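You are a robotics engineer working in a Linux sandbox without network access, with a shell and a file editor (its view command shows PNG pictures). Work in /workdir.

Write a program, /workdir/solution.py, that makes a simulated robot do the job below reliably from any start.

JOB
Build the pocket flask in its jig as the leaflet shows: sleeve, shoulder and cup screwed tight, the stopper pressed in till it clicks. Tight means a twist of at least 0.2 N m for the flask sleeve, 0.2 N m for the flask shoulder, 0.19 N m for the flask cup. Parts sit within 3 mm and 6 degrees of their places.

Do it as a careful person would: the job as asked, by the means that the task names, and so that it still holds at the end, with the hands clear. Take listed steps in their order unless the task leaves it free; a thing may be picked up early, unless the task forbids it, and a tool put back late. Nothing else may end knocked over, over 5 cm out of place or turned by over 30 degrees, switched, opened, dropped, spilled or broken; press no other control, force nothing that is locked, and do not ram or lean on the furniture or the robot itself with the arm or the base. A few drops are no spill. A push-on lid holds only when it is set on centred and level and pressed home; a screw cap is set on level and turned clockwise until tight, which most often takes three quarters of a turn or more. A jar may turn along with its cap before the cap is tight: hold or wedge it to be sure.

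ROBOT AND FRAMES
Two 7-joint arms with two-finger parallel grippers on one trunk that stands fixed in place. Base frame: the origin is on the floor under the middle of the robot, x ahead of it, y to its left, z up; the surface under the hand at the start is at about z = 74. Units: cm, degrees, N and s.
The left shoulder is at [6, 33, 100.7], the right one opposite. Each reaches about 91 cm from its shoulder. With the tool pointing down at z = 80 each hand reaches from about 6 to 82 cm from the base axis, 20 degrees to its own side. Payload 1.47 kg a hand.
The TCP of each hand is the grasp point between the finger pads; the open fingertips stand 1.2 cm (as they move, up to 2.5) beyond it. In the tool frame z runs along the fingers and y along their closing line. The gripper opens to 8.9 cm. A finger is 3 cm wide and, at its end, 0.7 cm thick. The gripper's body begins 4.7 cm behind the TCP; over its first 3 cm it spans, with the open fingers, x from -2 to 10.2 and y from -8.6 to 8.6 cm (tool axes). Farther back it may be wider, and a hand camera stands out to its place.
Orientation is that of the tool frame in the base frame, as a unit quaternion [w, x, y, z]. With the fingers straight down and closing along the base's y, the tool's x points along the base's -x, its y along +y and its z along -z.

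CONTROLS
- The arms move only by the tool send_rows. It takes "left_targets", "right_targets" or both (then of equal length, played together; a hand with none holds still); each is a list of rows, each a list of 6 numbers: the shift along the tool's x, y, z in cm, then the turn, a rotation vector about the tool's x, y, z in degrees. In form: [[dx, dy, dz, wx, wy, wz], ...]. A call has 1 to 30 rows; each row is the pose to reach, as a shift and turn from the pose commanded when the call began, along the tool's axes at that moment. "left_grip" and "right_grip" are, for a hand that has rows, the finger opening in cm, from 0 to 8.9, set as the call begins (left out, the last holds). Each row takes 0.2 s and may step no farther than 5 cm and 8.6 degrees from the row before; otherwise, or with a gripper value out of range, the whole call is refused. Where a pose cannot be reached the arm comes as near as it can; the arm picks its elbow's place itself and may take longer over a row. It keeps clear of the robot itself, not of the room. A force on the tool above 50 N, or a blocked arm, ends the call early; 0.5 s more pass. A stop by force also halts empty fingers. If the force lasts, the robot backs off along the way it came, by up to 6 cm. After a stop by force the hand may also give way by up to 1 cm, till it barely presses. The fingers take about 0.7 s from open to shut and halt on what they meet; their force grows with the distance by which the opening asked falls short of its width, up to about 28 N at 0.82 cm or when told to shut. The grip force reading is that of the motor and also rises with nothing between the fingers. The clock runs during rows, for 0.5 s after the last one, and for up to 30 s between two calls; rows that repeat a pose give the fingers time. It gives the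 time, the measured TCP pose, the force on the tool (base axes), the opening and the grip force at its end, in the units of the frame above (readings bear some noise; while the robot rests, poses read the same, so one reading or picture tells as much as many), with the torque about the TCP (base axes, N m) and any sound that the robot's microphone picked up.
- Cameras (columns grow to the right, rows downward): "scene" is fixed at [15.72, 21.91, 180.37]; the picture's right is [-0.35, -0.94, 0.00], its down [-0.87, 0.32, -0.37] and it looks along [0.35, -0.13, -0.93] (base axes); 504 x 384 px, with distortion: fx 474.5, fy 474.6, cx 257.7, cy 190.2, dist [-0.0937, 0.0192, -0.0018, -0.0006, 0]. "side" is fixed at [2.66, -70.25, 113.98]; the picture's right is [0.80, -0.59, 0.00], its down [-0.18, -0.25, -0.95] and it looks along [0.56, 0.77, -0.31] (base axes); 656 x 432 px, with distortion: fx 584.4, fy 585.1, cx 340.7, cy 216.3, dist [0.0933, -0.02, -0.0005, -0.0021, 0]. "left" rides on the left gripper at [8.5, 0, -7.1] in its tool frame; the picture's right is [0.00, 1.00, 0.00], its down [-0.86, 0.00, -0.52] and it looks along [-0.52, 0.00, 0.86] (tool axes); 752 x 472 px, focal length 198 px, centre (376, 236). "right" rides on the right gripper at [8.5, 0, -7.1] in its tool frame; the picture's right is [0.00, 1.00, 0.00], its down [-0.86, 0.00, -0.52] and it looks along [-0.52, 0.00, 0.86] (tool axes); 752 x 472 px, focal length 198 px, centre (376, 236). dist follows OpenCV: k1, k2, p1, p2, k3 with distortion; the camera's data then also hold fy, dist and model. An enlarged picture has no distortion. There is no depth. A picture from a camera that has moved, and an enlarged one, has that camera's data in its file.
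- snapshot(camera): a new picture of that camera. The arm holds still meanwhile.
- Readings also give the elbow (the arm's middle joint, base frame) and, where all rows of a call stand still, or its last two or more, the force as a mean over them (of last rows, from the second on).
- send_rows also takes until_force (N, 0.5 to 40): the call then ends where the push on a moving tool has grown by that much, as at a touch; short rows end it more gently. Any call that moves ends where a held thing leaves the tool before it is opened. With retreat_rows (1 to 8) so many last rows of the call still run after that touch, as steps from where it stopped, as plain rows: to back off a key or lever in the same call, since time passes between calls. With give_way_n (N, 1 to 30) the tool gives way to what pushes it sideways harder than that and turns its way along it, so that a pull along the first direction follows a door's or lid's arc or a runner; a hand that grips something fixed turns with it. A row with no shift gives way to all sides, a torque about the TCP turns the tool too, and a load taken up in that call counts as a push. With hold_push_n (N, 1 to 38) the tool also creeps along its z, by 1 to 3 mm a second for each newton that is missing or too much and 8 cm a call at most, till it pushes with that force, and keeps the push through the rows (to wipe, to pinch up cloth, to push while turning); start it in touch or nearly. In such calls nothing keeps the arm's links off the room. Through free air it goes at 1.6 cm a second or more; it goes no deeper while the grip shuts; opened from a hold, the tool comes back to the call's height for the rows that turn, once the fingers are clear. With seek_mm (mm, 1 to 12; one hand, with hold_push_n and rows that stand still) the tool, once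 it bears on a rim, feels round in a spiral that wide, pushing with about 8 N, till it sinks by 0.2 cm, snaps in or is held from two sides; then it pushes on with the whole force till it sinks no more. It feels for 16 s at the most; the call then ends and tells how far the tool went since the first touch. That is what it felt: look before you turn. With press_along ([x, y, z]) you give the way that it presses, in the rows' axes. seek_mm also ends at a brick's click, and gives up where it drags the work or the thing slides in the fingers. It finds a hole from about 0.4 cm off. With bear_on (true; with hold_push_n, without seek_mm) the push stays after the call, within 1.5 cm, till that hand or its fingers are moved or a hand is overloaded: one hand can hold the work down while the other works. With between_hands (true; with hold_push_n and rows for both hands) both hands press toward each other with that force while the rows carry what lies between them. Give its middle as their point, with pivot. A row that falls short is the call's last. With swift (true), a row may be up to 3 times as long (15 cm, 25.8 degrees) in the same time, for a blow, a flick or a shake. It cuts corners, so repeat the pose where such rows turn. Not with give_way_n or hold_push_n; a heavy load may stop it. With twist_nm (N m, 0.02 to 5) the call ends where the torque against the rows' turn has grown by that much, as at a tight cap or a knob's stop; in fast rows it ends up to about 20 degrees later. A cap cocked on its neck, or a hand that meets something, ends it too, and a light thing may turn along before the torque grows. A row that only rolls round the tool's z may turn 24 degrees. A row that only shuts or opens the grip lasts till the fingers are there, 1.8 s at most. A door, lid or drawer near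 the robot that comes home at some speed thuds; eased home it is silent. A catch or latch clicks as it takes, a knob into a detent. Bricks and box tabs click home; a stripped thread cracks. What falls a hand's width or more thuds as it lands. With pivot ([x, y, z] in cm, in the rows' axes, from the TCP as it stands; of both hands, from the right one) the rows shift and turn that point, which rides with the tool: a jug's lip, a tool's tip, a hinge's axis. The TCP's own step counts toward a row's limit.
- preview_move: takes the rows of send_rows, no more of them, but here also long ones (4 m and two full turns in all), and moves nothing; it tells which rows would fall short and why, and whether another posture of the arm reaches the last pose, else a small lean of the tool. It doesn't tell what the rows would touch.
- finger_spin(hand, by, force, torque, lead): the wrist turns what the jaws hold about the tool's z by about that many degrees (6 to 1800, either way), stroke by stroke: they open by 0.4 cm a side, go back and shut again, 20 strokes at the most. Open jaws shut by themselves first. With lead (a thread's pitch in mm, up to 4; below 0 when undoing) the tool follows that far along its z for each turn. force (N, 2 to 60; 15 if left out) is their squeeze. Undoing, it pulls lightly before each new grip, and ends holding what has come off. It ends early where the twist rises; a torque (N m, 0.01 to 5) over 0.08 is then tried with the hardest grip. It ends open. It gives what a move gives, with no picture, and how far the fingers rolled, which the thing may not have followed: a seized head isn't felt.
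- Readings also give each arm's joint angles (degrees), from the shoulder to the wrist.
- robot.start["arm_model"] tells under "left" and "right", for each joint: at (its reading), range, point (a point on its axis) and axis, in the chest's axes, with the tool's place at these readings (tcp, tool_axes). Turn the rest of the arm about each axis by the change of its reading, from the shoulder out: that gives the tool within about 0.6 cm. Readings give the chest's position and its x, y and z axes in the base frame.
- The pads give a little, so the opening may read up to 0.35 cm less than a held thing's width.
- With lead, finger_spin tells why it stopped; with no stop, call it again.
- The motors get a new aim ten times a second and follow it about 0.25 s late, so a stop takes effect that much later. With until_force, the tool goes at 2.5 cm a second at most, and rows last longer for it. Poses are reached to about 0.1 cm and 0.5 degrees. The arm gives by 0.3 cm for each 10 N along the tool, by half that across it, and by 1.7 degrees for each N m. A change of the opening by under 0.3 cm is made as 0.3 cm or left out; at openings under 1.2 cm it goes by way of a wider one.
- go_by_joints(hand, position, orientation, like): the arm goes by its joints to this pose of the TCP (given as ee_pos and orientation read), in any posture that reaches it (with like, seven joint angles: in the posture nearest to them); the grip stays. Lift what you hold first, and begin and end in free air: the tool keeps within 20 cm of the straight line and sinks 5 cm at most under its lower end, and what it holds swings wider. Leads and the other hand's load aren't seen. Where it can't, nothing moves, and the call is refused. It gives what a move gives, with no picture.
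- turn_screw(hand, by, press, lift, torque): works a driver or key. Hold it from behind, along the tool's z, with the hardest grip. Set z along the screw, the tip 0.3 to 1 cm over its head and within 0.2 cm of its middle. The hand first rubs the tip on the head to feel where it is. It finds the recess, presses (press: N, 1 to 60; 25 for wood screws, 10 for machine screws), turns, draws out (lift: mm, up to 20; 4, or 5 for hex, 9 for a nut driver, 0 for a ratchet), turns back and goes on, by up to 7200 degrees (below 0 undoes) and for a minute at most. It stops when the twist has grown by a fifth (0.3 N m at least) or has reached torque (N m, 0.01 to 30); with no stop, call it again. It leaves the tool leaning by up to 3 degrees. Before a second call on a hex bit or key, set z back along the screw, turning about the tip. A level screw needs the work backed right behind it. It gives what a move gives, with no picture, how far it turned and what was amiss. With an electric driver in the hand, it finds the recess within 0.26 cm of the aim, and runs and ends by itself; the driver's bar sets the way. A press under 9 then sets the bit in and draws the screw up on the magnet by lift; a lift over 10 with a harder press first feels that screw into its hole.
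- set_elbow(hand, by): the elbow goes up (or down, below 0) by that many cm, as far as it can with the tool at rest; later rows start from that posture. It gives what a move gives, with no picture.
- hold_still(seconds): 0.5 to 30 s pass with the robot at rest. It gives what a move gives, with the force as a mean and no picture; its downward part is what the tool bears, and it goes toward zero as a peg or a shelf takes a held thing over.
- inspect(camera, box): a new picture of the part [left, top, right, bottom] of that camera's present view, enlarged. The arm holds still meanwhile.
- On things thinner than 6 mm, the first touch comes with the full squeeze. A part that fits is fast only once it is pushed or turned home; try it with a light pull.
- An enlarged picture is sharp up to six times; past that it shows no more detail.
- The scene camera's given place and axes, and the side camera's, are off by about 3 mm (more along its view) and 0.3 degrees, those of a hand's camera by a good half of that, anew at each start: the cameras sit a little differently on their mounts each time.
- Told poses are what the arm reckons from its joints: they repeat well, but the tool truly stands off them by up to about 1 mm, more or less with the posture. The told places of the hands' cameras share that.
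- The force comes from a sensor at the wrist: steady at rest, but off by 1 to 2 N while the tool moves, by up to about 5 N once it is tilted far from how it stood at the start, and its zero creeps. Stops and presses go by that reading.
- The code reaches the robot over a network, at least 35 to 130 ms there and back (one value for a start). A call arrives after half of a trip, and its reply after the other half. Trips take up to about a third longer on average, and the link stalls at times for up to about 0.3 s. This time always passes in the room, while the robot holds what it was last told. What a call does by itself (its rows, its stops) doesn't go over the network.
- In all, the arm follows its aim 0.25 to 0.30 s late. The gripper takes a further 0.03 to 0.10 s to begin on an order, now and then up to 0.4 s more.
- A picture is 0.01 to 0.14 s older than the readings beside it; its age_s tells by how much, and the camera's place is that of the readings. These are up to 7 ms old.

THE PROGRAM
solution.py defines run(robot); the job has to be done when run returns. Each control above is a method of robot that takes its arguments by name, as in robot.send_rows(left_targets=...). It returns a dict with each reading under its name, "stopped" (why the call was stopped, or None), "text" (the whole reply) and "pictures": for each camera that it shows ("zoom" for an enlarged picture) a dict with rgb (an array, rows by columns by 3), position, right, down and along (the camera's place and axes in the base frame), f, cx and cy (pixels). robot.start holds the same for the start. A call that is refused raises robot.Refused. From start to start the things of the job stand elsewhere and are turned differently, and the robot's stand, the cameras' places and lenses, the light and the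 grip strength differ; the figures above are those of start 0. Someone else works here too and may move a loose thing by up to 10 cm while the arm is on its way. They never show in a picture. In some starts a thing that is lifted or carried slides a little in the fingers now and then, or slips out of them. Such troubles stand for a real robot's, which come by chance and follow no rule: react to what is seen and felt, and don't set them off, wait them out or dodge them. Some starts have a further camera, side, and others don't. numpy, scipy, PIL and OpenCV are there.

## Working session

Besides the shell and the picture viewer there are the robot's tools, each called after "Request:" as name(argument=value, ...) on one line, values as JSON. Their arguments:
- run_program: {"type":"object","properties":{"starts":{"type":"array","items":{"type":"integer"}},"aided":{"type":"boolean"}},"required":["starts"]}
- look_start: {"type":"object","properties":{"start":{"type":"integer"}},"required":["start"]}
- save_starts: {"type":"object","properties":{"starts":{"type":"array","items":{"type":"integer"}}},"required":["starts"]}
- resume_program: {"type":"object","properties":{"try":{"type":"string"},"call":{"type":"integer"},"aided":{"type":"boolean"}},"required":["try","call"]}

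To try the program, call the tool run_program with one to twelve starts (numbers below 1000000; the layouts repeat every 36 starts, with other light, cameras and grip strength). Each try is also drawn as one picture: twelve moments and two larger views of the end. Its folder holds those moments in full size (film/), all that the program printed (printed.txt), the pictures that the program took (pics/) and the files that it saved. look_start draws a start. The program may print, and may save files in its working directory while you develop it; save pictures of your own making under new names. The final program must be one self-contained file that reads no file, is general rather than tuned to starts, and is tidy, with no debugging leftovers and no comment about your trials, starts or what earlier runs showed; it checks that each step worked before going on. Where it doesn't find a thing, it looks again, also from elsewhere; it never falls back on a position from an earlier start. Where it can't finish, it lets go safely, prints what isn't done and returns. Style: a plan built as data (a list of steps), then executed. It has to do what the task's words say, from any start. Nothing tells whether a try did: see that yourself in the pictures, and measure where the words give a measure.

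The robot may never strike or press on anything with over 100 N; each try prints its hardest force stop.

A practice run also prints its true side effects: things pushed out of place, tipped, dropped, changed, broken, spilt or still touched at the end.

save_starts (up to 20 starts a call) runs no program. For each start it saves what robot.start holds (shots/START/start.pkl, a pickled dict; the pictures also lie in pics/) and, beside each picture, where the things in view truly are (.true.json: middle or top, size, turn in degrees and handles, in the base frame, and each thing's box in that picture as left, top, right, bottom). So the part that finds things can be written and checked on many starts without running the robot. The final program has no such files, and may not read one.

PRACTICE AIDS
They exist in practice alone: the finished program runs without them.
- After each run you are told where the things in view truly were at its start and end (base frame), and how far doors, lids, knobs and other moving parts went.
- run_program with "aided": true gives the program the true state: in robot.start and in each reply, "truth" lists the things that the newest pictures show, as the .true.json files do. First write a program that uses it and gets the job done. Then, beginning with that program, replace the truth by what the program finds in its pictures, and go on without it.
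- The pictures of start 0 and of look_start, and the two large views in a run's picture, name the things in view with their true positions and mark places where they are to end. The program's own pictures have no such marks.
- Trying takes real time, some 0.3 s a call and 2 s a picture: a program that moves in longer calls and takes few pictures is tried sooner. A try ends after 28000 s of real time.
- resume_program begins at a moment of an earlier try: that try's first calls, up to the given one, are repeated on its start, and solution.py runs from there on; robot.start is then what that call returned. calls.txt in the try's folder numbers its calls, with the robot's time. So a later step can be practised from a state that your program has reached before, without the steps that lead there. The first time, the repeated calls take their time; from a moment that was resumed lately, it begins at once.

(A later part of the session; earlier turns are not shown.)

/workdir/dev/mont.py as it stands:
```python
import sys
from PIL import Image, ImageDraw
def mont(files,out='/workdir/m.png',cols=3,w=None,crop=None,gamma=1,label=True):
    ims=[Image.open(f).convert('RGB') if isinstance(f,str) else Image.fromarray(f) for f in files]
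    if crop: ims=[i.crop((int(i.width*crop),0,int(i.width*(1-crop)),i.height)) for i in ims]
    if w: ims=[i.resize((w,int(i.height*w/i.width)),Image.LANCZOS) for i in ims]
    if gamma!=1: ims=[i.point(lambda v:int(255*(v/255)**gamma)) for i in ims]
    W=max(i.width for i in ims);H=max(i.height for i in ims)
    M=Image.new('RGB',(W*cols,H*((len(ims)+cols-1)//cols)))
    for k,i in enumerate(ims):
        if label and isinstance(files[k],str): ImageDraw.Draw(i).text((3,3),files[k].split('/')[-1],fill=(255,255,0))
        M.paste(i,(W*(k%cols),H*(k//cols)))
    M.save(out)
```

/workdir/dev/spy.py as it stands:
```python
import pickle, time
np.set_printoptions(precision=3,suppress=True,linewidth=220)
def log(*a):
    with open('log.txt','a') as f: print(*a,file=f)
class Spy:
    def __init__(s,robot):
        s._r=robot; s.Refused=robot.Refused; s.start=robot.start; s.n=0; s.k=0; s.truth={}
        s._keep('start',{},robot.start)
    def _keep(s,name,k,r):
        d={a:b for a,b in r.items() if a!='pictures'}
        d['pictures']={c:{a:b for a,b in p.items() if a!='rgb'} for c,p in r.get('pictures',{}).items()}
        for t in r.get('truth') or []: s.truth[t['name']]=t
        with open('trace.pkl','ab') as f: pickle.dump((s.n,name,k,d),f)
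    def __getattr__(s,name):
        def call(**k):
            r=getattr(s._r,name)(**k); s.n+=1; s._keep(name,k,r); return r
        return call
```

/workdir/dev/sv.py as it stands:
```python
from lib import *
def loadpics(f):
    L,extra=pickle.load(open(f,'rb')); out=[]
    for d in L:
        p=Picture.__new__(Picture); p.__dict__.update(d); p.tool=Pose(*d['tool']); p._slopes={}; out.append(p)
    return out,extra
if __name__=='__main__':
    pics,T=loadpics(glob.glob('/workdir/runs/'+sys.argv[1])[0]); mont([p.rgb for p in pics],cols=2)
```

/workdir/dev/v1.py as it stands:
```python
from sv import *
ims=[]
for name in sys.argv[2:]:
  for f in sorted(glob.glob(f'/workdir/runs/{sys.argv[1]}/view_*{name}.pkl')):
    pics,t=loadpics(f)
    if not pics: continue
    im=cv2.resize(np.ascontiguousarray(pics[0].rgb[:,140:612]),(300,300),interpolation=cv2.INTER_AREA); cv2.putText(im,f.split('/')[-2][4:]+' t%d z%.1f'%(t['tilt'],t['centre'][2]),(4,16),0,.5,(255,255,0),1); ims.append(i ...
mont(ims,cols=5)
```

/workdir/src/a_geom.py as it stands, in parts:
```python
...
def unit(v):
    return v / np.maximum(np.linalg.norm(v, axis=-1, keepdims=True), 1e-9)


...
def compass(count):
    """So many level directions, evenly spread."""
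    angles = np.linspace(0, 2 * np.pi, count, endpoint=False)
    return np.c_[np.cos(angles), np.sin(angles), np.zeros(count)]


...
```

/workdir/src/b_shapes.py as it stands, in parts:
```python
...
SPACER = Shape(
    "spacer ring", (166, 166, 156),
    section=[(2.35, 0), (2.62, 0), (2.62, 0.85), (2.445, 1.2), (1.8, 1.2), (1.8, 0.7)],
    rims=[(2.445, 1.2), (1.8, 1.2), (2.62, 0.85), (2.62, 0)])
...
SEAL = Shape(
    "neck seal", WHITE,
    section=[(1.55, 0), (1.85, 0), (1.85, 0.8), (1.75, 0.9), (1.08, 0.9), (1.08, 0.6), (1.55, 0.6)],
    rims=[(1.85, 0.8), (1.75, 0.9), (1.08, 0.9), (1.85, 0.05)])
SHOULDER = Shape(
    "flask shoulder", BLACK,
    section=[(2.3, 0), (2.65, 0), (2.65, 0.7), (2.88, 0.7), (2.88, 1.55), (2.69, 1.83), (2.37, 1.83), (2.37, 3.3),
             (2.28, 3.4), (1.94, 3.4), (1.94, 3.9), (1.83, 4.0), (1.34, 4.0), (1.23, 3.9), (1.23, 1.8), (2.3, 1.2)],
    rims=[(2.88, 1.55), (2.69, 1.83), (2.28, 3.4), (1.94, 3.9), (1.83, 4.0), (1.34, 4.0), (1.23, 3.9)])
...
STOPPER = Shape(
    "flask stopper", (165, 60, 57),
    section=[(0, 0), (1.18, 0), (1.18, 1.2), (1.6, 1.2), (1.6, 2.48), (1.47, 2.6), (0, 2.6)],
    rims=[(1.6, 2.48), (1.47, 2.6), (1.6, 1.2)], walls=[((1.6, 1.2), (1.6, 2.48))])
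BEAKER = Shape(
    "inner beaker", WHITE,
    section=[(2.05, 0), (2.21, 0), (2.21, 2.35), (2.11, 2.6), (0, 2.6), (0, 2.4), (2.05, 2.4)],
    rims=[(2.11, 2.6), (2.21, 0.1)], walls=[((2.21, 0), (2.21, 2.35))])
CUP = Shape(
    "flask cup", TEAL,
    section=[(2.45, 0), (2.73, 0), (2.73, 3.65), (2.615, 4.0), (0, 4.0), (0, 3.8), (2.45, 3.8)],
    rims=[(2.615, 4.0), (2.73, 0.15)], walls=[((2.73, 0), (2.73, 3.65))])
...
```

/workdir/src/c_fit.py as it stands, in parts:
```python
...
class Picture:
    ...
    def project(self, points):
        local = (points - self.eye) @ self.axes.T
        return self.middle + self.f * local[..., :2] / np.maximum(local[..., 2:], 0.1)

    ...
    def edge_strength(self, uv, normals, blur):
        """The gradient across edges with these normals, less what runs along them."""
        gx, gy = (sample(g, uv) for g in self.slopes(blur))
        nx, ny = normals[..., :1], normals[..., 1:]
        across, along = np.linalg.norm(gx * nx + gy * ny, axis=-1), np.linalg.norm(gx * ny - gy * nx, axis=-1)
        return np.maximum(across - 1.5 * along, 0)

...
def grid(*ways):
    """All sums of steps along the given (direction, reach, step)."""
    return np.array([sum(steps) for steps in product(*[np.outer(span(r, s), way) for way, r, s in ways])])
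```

View /workdir/m.png

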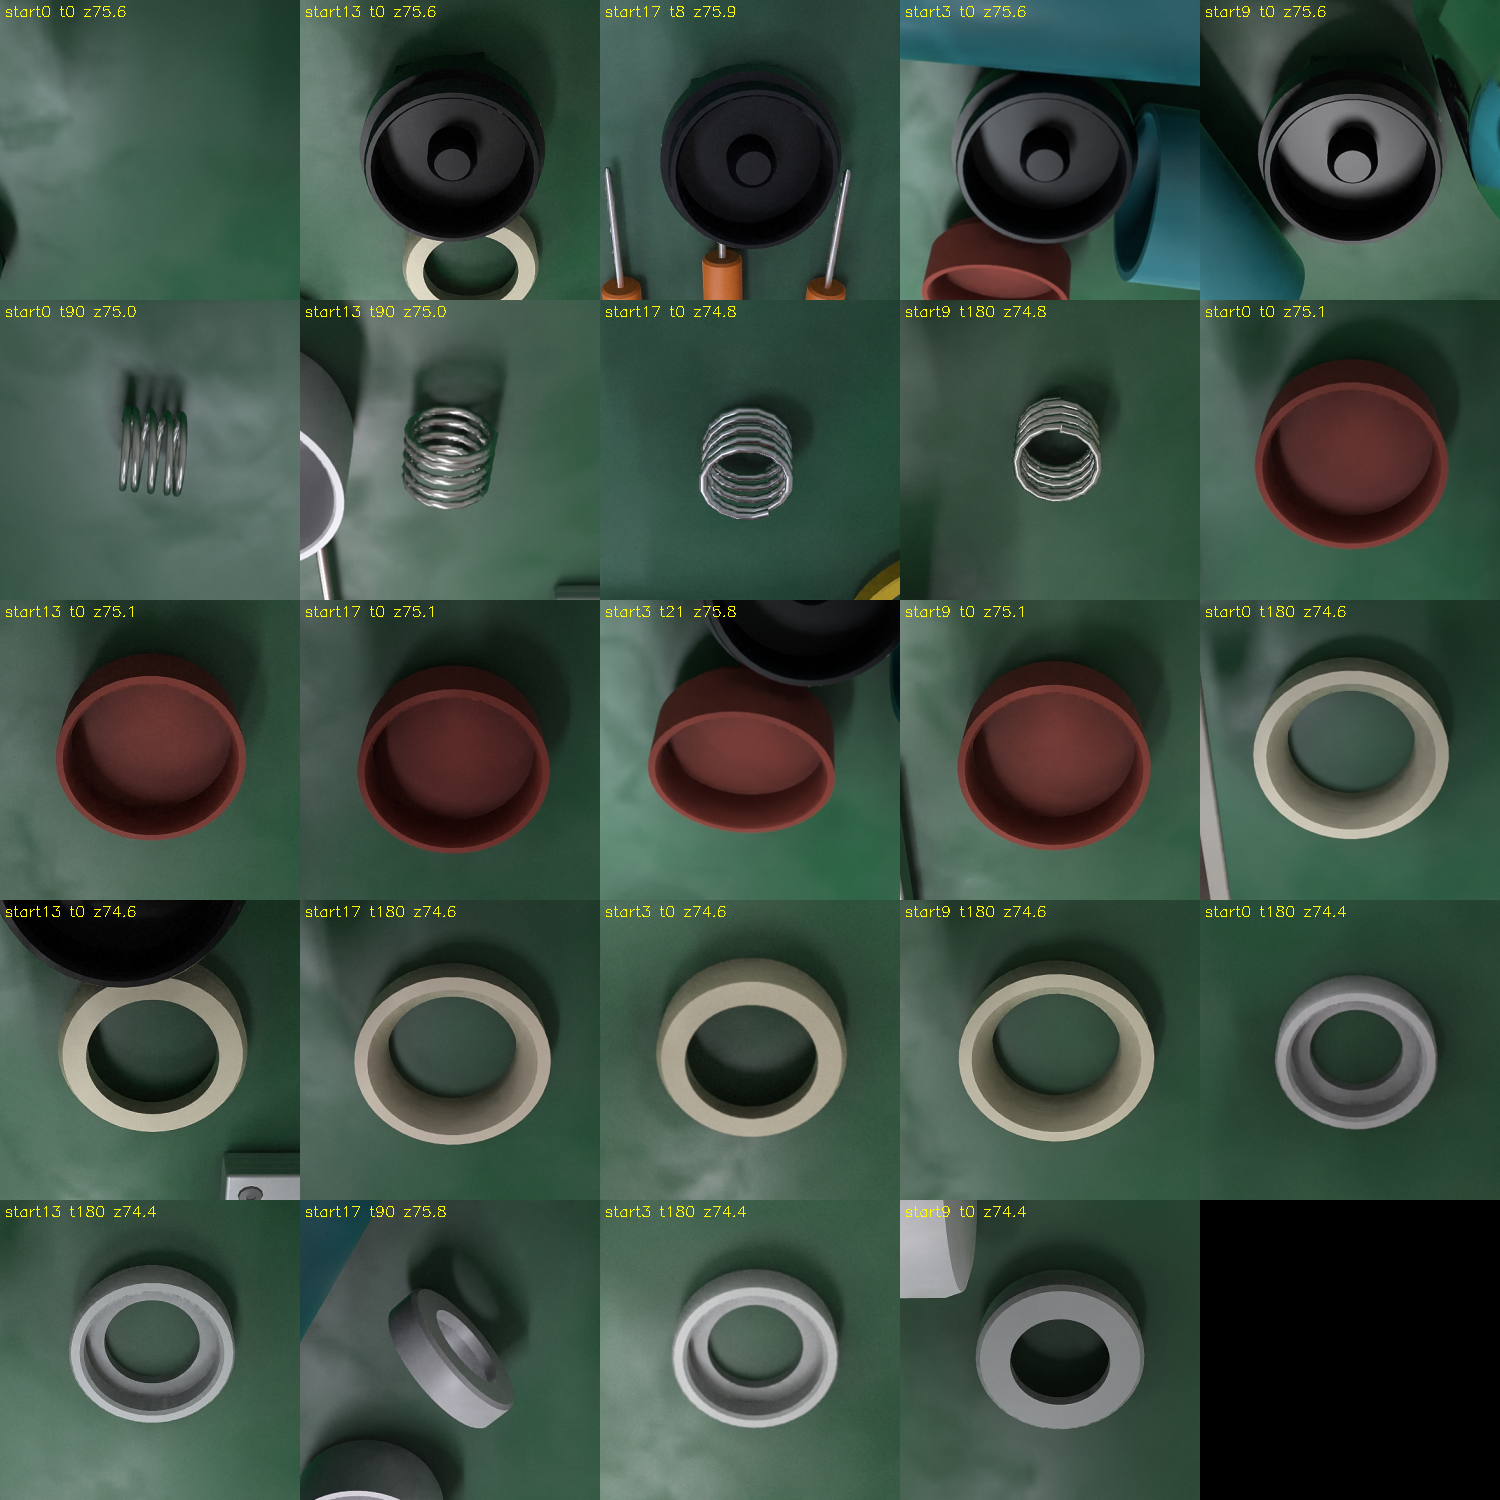

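```bash
cd /workdir/dev && python3 v1.py '024*' shoulder carrying_ring stopper beaker cup
```

```text
(no output)
```

View /workdir/m.png

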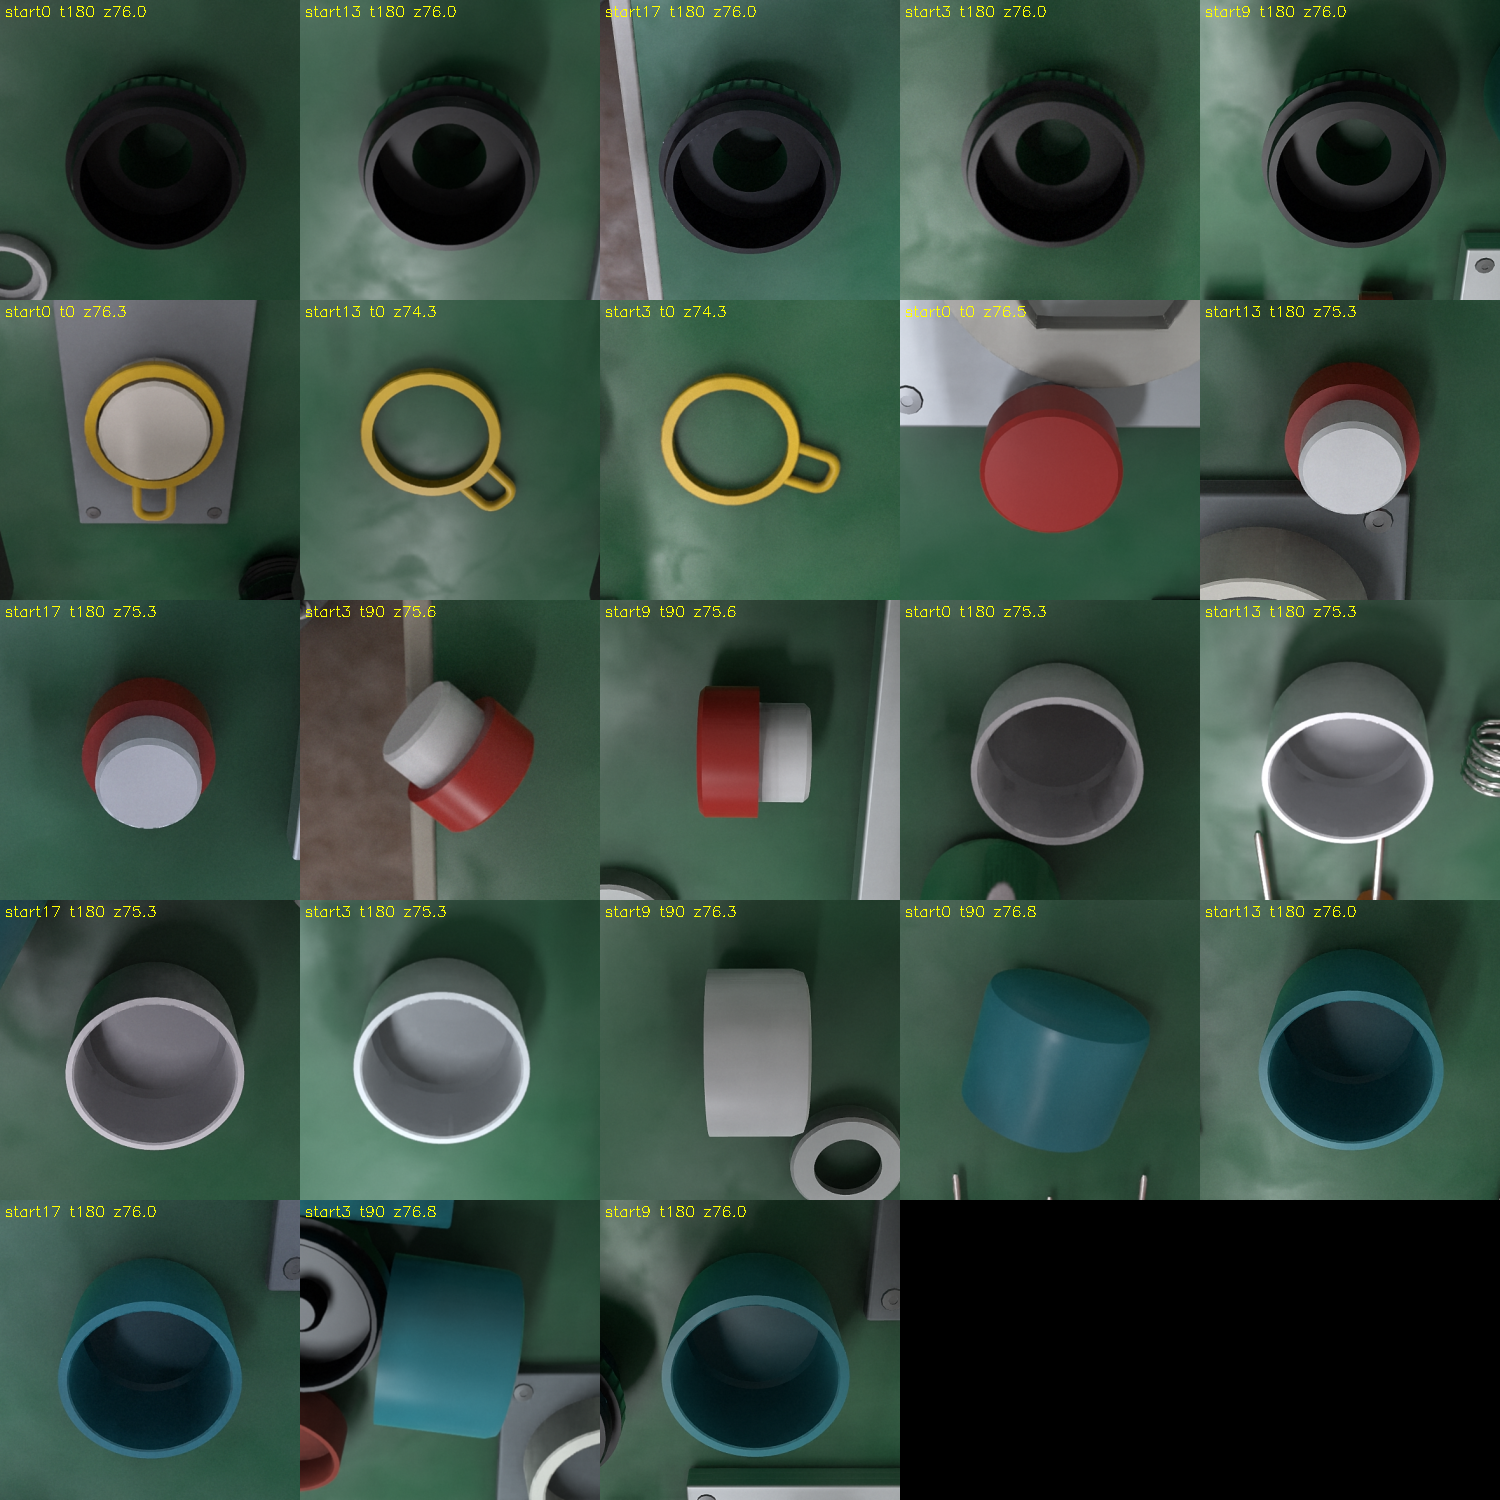

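```bash
cd /workdir/dev && cat lib.py | head -30; cat > v2.py <<'EOF'
from sv import *
import collections
def circ(pics,c,r,zw,n=72):
    o=compass(n); tot=[]
    for p in pics:
        P=c*[1,1,0]+zw*Z+r[:,None,None]*o; uv=p.project(P); t=unit(p.project(P+0.01*np.cross(Z,o))-uv)
        s=p.edge_strength(uv,t[...,::-1]*[1,-1],1.0); tot.append((s/(s+0.03)).mean(1))
    return np.mean(tot,0)
for S,r0 in ((SPACER,2.62),(SEAL,1.85),(SHOULDER,2.55),(STOPPER,1.1),(BEAKER,2.21),(CUP,2.73)):
    M=[]
    rs=np.arange(0.9,3.0,0.01); zs=np.arange(-0.2,S.height+.2,0.04)
    for f in sorted(glob.glob('/workdir/runs/024*/view_%s.pkl'%S.name.replace(' ','_'))):
        pics,t=loadpics(f)
        if t['tilt']<170 or len(pics)<2: continue
        c=np.array(t['centre']); rr=np.arange(r0-.25,r0+.1,.02)
        best=max(((circ(pics,c+d,rr,74+S.height+dz).max(),tuple(d),dz) for d in grid((X,.12,.03),(Y,.12,.03)) for dz in (-.06,0,.06)))
        c=c+best[1]; M.append([circ(pics,c,rs,74+S.height+best[2]-z) for z in zs])
    M=np.mean(M,0); mx=(M==ndimage.maximum_filter(M,(7,7)))&(M>0.16)
    print(S.name,S.height,sorted([(round(float(rs[j]),2),round(float(zs[i]),2),round(float(M[i,j]),2)) for i,j in zip(*np.nonzero(mx))],key=lambda e:-e[2])[:12])
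EOF
python3 v2.py
```

```text
import sys,pickle,json,glob,os,time
for _f in sorted(glob.glob('/workdir/src/[a-y]_*.py')): exec(compile(open(_f).read(),_f,'exec'),globals())
from mont import mont
np.set_printoptions(precision=3,suppress=True,linewidth=200)
def draw(pic,items,gamma=0.75,k=1):
    im=(255*(pic.rgb/255.)**gamma).astype(np.uint8)
    if k!=1: im=cv2.resize(im,None,fx=k,fy=k,interpolation=cv2.INTER_CUBIC)
    for shape,pose in items:
        pts,_=pic.outline(shape,pose)
        for u in pic.project(pose(pts)): cv2.circle(im,tuple(np.round(((u+.5)*k-.5)*16).astype(int)),12,(255,0,255),-1,cv2.LINE_AA,4)
    return im
def loadpkl(f,opening=8.9):
    z=pickle.load(open(f,'rb')); A=np.array([z['right'],z['down'],z['along']])
    return Picture(z,z['position']-A.T@CAMERA_AXES@CAMERA_AT,opening)
def truth(s):
    T={}
    for f in sorted(glob.glob(f'/workdir/shots/{s}/pics/*.true.json')):
        for t in json.load(open(f))['things']: T[t['name']]=t
    T['glass liner']=T['slim glass liner']
    return T
def loadkeep(f):
    rgb,d,items=pickle.load(open(f,'rb'))
    p=Picture.__new__(Picture); p.__dict__.update(d); p.rgb=rgb; p.tool=Pose(*d['tool']); p._slopes={}
    N={v.name:v for v in globals().values() if isinstance(v,Shape)}
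    return p,[(N[n],Pose(a,b)) for n,a,b in items]
spacer ring 1.2 [(2.63, 0.04, 0.87), (2.28, 0.04, 0.68), (1.77, 0.76, 0.67), (1.79, 1.16, 0.61), (1.69, 0.96, 0.54), (1.85, 1.0, 0.47), (2.83, 0.32, 0.46), (2.17, -0.16, 0.44), (2.64, 0.88, 0.44), (2.72, 0.64, 0.42), (2.51, 0.36, 0.39), (2.09, 1.36, 0.37)]
neck seal 0.9 [(1.81, 0.0, 0.73), (1.09, 0.64, 0.72), (1.53, 0.12, 0.59), (1.89, 0.72, 0.5), (1.43, -0.04, 0.45), (1.68, -0.2, 0.44), (1.12, 0.96, 0.44), (1.67, 0.36, 0.43), (1.55, 0.68, 0.39), (2.03, 0.4, 0.38), (1.19, 0.84, 0.38), (1.41, 0.48, 0.37)]
flask shoulder 4.0 [(1.24, 1.8, 0.75), (2.35, 0.04, 0.74), (2.57, 0.04, 0.7), (2.91, 0.84, 0.67), (2.5, 0.28, 0.55), (2.69, 0.56, 0.5), (2.67, 0.2, 0.47), (2.76, 0.32, 0.43), (2.41, -0.2, 0.42), (2.33, 1.76, 0.41), (2.48, 2.04, 0.37), (2.7, 2.36, 0.34)]
flask stopper 2.6 [(1.22, 0.12, 0.85), (1.12, -0.04, 0.6), (1.61, 1.24, 0.58), (1.23, 1.2, 0.45), (1.49, 0.6, 0.44), (1.72, 0.96, 0.39), (1.62, 2.48, 0.38), (1.85, 1.88, 0.28), (2.05, 1.4, 0.26), (0.91, 1.92, 0.22), (1.85, 1.12, 0.21), (1.9, 1.2, 0.21)]
inner beaker 2.6 [(2.25, 0.0, 0.86), (2.04, 0.08, 0.77), (2.14, -0.16, 0.65), (2.16, 0.24, 0.56), (2.18, 2.48, 0.41), (2.25, 2.28, 0.39), (2.64, 0.6, 0.29), (2.07, 2.8, 0.29), (2.72, 0.72, 0.28), (2.78, 0.8, 0.28), (2.63, 0.92, 0.28), (2.7, 1.0, 0.28)]
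flask cup 4.0 [(2.44, 0.08, 0.86), (2.76, 0.04, 0.82), (2.63, 0.36, 0.54), (2.57, -0.2, 0.47), (2.8, 0.6, 0.4), (2.67, 4.04, 0.38), (2.76, 3.64, 0.35), (2.43, 0.88, 0.31), (1.77, 2.52, 0.31), (1.58, 2.2, 0.3), (2.44, 3.64, 0.3), (2.27, 1.28, 0.25)]
```

```bash
cd /workdir && ls src dev | head -100 && wc -l src/*.py && cat dev/build.sh && cat dev/e8.py
```

```text
dev:
base0.py
build.sh
cal.py
cal2.py
col.py
e1.py
e2.py
e3.py
e4.py
e5.py
e6.py
e7.py
e8.py
e9.py
ed.py
el.py
ends.py
err.py
fit0.py
fit1.py
hooks.py
j1.py
kin.py
l1.py
l2.py
lib.py
m11.py
m12.py
m2.png
m29.py
mock.py
mock_extra.py
mont.py
notes.py
ov.py
prof.py
r16.py
res.py
rz.py
sk.py
sk2.py
sl.py
spy.py
sv.py
t1.py
t2.py
t3.py
t4.py
t5.py
t6.py
t7.py
t8.py
t9.py
tr.py
tr2.py
v1.py
v10.py
v11.py
v12.py
v13.py
v2.py
v3.py
v4.py
v5.py
v6.py
v7.py
v8.py
v9.py
x1.py
x2.py
x3.py
zz.py

src:
a_geom.py
b_shapes.py
c_fit.py
d_bench.py
e_survey.py
f_arm.py
g_ways.py
h_work.py
  108 src/a_geom.py
  177 src/b_shapes.py
  173 src/c_fit.py
  101 src/d_bench.py
  186 src/e_survey.py
  232 src/f_arm.py
  199 src/g_ways.py
  505 src/h_work.py
 1681 total
#!/bin/bash
# usage: build.sh tail.py
cd /workdir; cat src/[a-y]_*.py dev/spy.py dev/hooks.py "$1" > solution.py; python3 -m py_compile solution.py
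survey_note=lambda c,things:_found.append('%s %.2f'%(c.shape.name.split()[-1][:5],c.scores.max()))
_found=[]; _read=read_bench
def read_bench(pics,known,wanted=None,doubted=()):
    keep('survey%03d'%_spy[0].n,pics,dict(_spy[0].truth)); _found.clear(); b=_read(pics,known,wanted,doubted); J=b.things[JIG].p
    log('SURVEY',J[:2],'wall %.1f rack %.1f leaflet %.1f'%(b.wall-J[1],b.rack-J[1],b.leaflet-J[0]),*_found)
    log('   ',*['%s%s%s'%(S.name.split()[-1][:5],S.middle(p).round(1),'' if p.axis[2]>.7 else p.axis.round(1)) for S,p in b.things.items() if S in PARTS and S not in known])
    return b
_run=run
def run(robot):
    _spy[0]=Spy(robot); _run(_spy[0]); log('END')
```

```bash
cd /workdir && cat src/a_geom.py src/b_shapes.py
```

```text
"""Builds the pocket flask in its jig, in the leaflet's order. Units: cm, degrees, N, N m."""
from contextlib import suppress
from dataclasses import dataclass, field, replace
from functools import cached_property
from itertools import product

import cv2
import numpy as np
from scipy import ndimage
from scipy.optimize import least_squares
from scipy.spatial.transform import Rotation

X, Y, Z = np.eye(3)
BENCH = 74.0


class Trouble(Exception):
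    """A step did not go as meant; it may be tried again."""


# ---------------------------------------------------------------- geometry

def turn(vector):
    """Rotation matrix of a rotation vector in degrees."""
    return cv2.Rodrigues(np.radians(np.array(vector, float)))[0]


def unit(v):
    return v / np.maximum(np.linalg.norm(v, axis=-1, keepdims=True), 1e-9)


def wrap(angle, period=360):
    return (angle + period / 2) % period - period / 2


def heading(v):
    return float(np.degrees(np.arctan2(v[1], v[0])))


def angle_between(a, b):
    return float(np.degrees(np.arccos(np.clip(unit(a) @ unit(b), -1, 1))))


def span(reach, step):
    """Even steps from -reach to reach, with zero among them."""
    return step * np.arange(-int(reach / step), int(reach / step) + 1)


def compass(count):
    """So many level directions, evenly spread."""
    angles = np.linspace(0, 2 * np.pi, count, endpoint=False)
    return np.c_[np.cos(angles), np.sin(angles), np.zeros(count)]


@dataclass(frozen=True, eq=False)
class Pose:
    p: np.ndarray
    R: np.ndarray = field(default_factory=lambda: np.eye(3))

    def __call__(self, points):
        return np.asarray(points, float) @ self.R.T + self.p

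    def __matmul__(self, other):
        return Pose(self(other.p), self.R @ other.R)

    @property
    def inverse(self):
        return Pose(-self.p @ self.R, self.R.T)

    @property
    def axis(self):
        return self.R[:, 2]

    def shifted(self, by):
        return Pose(self.p + by, self.R)

    def turned(self, vector, about):
        rotation = turn(vector)
        return Pose(about + rotation @ (self.p - about), rotation @ self.R)


def lies(pose):
    return abs(pose.axis[2]) < 0.7


def upright(pose):
    """The axes of a part that stands upright and faces the same way."""
    return turn(heading(pose.R[:, 0]) * Z)


@dataclass(frozen=True, eq=False)
class Stance:
    """A tool pose: fingers down, turned by yaw, then swung toward the camera's side by tilt."""
    p: np.ndarray
    yaw: float
    tilt: float = 0.0

    @cached_property
    def pose(self):
        return Pose(self.p, turn(self.yaw * Z) @ np.diag([-1.0, 1.0, -1.0]) @ turn(self.tilt * Y))

    def shifted(self, by):
        return Stance(self.p + by, self.yaw, self.tilt)

    def at_height(self, z):
        return self.shifted((z - self.p[2]) * Z)


# ---------------------------------------------------------------- the things on the bench

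@dataclass(eq=False)
class Shape:
    """A turned body. Its frame has the origin in the middle of its underside and z up."""
    name: str
    colour: tuple
    section: list           # closed half section as (radius, height) corners
    rims: list              # the corners that show as edges in a picture
    walls: list = ()        # pairs of corners whose surface shows as an outline
    lines: list = ()        # straight edges, as pairs of points
    bends: list = ()        # corners that show only where they are part of the outline

    @cached_property
    def radius(self):
        return max(r for r, _ in self.section)

    @cached_property
    def height(self):
        return max(z for _, z in self.section)

    @property
    def long(self):
        return self.height > 3 * self.radius

    @cached_property
    def _filled(self):
        grid = np.zeros((int(self.height * 50) + 5, int(self.radius * 50) + 3), np.uint8)
        cv2.fillPoly(grid, [np.int32(np.round(np.array(self.section) * 50 + [0, 2]))], 1)
        return cv2.erode(grid, np.ones((3, 3), np.uint8)) > 0

    def middle(self, pose):
        return pose([0, 0, self.height / 2])

    def flipped(self, pose):
        """The pose turned end for end."""
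        return pose @ Pose(self.height * Z, turn(180 * Y))

    def top(self, pose):
        """The height of its highest point."""
        up = min(abs(pose.axis[2]), 1)
        return self.middle(pose)[2] + up * self.height / 2 + np.sqrt(1 - up ** 2) * self.radius

    def distance(self, points):
        """How far points in its frame are from the cylinder round it; below 0 inside."""
        out = np.hypot(points[..., 0], points[..., 1]) - self.radius
        up = np.abs(points[..., 2] - self.height / 2) - self.height / 2
        return np.hypot(np.maximum(out, 0), np.maximum(up, 0)) + np.minimum(np.maximum(out, up), 0)

    def hides(self, points, eye):
        """Which of the points this body hides from the eye, both given in its frame."""
        along = np.arange(0.12, np.hypot(2 * self.radius, self.height), 0.05)
        ray = points[:, None] + along[:, None] * unit(eye - points)[:, None]
        rows, columns = self._filled.shape
        row = np.clip(np.round(ray[..., 2] * 50).astype(int) + 2, 0, rows - 1)
        column = np.minimum(np.round(np.hypot(ray[..., 0], ray[..., 1]) * 50).astype(int), columns - 1)
        return self._filled[row, column].any(1)

    def edges(self, eye, gap=0.15):
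        """Points and directions of the edges that show from the eye, in the body's frame."""
        points, ways, lines = [], [], list(self.lines)
        for r, z in [*self.rims, *self.bends]:
            outward = compass(max(32, int(2 * np.pi * r / gap)))
            circle = r * outward + z * Z
            kept = ~self.hides(circle, 2 * circle - eye) if (r, z) in self.bends else slice(None)
            points.append(circle[kept])
            ways.append(np.cross(Z, outward[kept]))
        for (r0, z0), (r1, z1) in self.walls:
            cosine = (r0 + (eye[2] - z0) * (r1 - r0) / (z1 - z0)) / max(np.hypot(*eye[:2]), 1e-6)
            if abs(cosine) < 0.95:
                for a in np.arctan2(eye[1], eye[0]) + np.arccos(cosine) * np.array([-1, 1]):
                    lines.append([(r * np.cos(a), r * np.sin(a), z) for r, z in ((r0, z0), (r1, z1))])
        for a, b in np.array(lines, float):
            count = max(2, int(np.linalg.norm(b - a) / gap))
            points.append(a + np.linspace(0.1, 0.9, count)[:, None] * (b - a))
            ways.append(np.tile(unit(b - a), (count, 1)))
        points, ways = np.concatenate(points), np.concatenate(ways)
        shown = ~self.hides(points, eye)
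        return points[shown], ways[shown]

    def skin(self, eye):
        """Points of the surface that face the eye, in the body's frame."""
        corners, points = np.array(self.section), []
        for a, b in zip(corners, np.roll(corners, -1, axis=0)):
            (dr, dz), count = unit(b - a), int(np.linalg.norm(b - a) + 0.87)
            for r, z in a + np.outer((np.arange(count) + 0.5) / count, b - a):
                outward = compass(int(6 * r) + 4)
                points.append((r * outward + z * Z)[(dz * outward - dr * Z) @ unit(eye) > 0.6])
        points = np.concatenate(points)
        return points[~self.hides(points, eye)]


def laid(shape, spot, toward):
    """The pose of a shape that lies on its side over a spot, with its top toward this heading."""
    axes = turn(toward * Z) @ turn(90 * Y)
    return Pose(spot + shape.radius * Z - axes[:, 2] * shape.height / 2, axes)


def hexagon(radius, z):
    corners = radius * compass(6) + z * Z
    return list(zip(corners, np.roll(corners, 1, axis=0)))


BLACK, WHITE, TEAL = (26, 29, 30), (175, 181, 188), (50, 106, 122)

JIG = Shape(
    "jig", WHITE,
    section=[(0, 0), (3.99, 0), (3.99, 2.0), (2.97, 2.0), (2.97, 1.2), (0, 1.2)],
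    rims=[(3.99, 2.0)], lines=hexagon(2.955, 2.0))
STAND = Shape(
    "round stand", WHITE,
    section=[(0, 0), (3.03, 0), (3.03, 2.8), (2.45, 2.8), (2.45, 0.8), (0, 0.8)],
    rims=[(3.03, 2.8), (2.45, 2.8)])
BOSS = Shape("boss for the carrying ring", WHITE, section=[(0, 0), (2.25, 0), (2.25, 2.8), (0, 2.8)], rims=[(2.25, 2.8)])
PEG = Shape("peg", WHITE, section=[(0, 0), (0.75, 0), (0.75, 1.6), (0, 1.6)], rims=[(0.75, 1.6)])
FIXTURES = [JIG, STAND, BOSS, PEG]

FOOT = Shape(
    "flask foot", BLACK,
    section=[(0, 0), (2.48, 0), (2.48, 0.9), (2.88, 0.9), (2.88, 2.2), (2.62, 2.2), (2.62, 3.1), (2.55, 3.2),
             (2.41, 3.2), (2.32, 2.95), (2.32, 1.63), (0.76, 1.63), (0.76, 2.4), (0.55, 2.7), (0, 2.7)],
    rims=[(2.88, 2.2), (2.55, 3.2), (2.41, 3.2), (2.32, 1.63), (0.55, 2.7)])
FOOT_HEXAGON = Shape("foot's hexagon", BLACK, FOOT.section, rims=[], lines=hexagon(2.86, 0.1))
SPRING = Shape(
    "foot spring", (95, 108, 110),
    section=[(0.84, 0), (0.98, 0), (0.98, 1.6), (0.84, 1.6)],
    rims=[(0.85, 1.53), (0.95, 1.53), (0.95, 0.2)], walls=[((0.95, 0), (0.95, 1.6))])
CUSHION = Shape(
    "liner cushion", (78, 37, 35),
    section=[(0, 0), (2.26, 0), (2.26, 0.6), (2.59, 0.6), (2.59, 2.2), (2.39, 2.2), (2.33, 0.8), (0, 0.8)],
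    rims=[(2.585, 2.2), (2.39, 2.2), (2.59, 0.6)], walls=[((2.59, 0.6), (2.59, 2.2))])
LINER = Shape(
    "glass liner", (143, 144, 148),
    section=[(0, 0), (1.9, 0), (2.26, 0.7), (2.26, 9.77), (1.48, 10.8), (1.48, 12.36), (1.33, 12.5), (1.27, 12.5),
             (1.12, 12.36), (1.12, 9), (0, 9)],
    rims=[(1.48, 12.36), (1.12, 12.36)], bends=[(2.26, 9.77), (2.26, 0.7), (1.9, 0)],
    walls=[((2.26, 0.7), (2.26, 9.77)), ((2.26, 9.77), (1.48, 10.8)), ((1.48, 10.8), (1.48, 12.36))])
SPACER = Shape(
    "spacer ring", (166, 166, 156),
    section=[(2.35, 0), (2.62, 0), (2.62, 0.85), (2.445, 1.2), (1.8, 1.2), (1.8, 0.7)],
    rims=[(2.445, 1.2), (1.8, 1.2), (2.62, 0.85), (2.62, 0)])
SLEEVE = Shape(
    "flask sleeve", TEAL,
    section=[(2.8, 0), (2.92, 0), (2.92, 13.3), (2.885, 13.4), (2.67, 13.4), (2.67, 0.3)],
    rims=[(2.885, 13.4), (2.67, 13.4), (2.92, 0.05), (2.8, 0)], walls=[((2.92, 0), (2.92, 13.3))])
SLEEVE_END = Shape("sleeve's end", TEAL, SLEEVE.section, rims=[(2.9, 13.38)], walls=[((2.92, 9), (2.92, 13.3))])
SLEEVE_THREAD = Shape("thread in the sleeve's top", TEAL, SLEEVE.section, rims=[(2.62, 12.8)])
SEAL = Shape(
    "neck seal", WHITE,
    section=[(1.55, 0), (1.85, 0), (1.85, 0.8), (1.75, 0.9), (1.08, 0.9), (1.08, 0.6), (1.55, 0.6)],
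    rims=[(1.85, 0.8), (1.75, 0.9), (1.08, 0.9), (1.85, 0.05)])
SHOULDER = Shape(
    "flask shoulder", BLACK,
    section=[(2.3, 0), (2.65, 0), (2.65, 0.7), (2.88, 0.7), (2.88, 1.55), (2.69, 1.83), (2.37, 1.83), (2.37, 3.3),
             (2.28, 3.4), (1.94, 3.4), (1.94, 3.9), (1.83, 4.0), (1.34, 4.0), (1.23, 3.9), (1.23, 1.8), (2.3, 1.2)],
    rims=[(2.88, 1.55), (2.69, 1.83), (2.28, 3.4), (1.94, 3.9), (1.83, 4.0), (1.34, 4.0), (1.23, 3.9)])
RING = Shape(
    "carrying ring", (180, 157, 79),
    section=[(2.4, 0), (2.87, 0), (2.87, 0.6), (2.4, 0.6)],
    rims=[(2.87, 0.6), (2.4, 0.6)],
    lines=[((2.9, y, 0.3), (4.2, y, 0.3)) for y in (-1.07, -0.66, 0.66, 1.07)]
    + [((x, -0.5, 0.3), (x, 0.5, 0.3)) for x in (4.52, 4.9)])
STOPPER = Shape(
    "flask stopper", (165, 60, 57),
    section=[(0, 0), (1.18, 0), (1.18, 1.2), (1.6, 1.2), (1.6, 2.48), (1.47, 2.6), (0, 2.6)],
    rims=[(1.6, 2.48), (1.47, 2.6), (1.6, 1.2)], walls=[((1.6, 1.2), (1.6, 2.48))])
BEAKER = Shape(
    "inner beaker", WHITE,
    section=[(2.05, 0), (2.21, 0), (2.21, 2.35), (2.11, 2.6), (0, 2.6), (0, 2.4), (2.05, 2.4)],
    rims=[(2.11, 2.6), (2.21, 0.1)], walls=[((2.21, 0), (2.21, 2.35))])
CUP = Shape(
    "flask cup", TEAL,
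    section=[(2.45, 0), (2.73, 0), (2.73, 3.65), (2.615, 4.0), (0, 4.0), (0, 3.8), (2.45, 3.8)],
    rims=[(2.615, 4.0), (2.73, 0.15)], walls=[((2.73, 0), (2.73, 3.65))])
PARTS = [FOOT, SPRING, CUSHION, LINER, SPACER, SLEEVE, SEAL, SHOULDER, RING, STOPPER, BEAKER, CUP]
```

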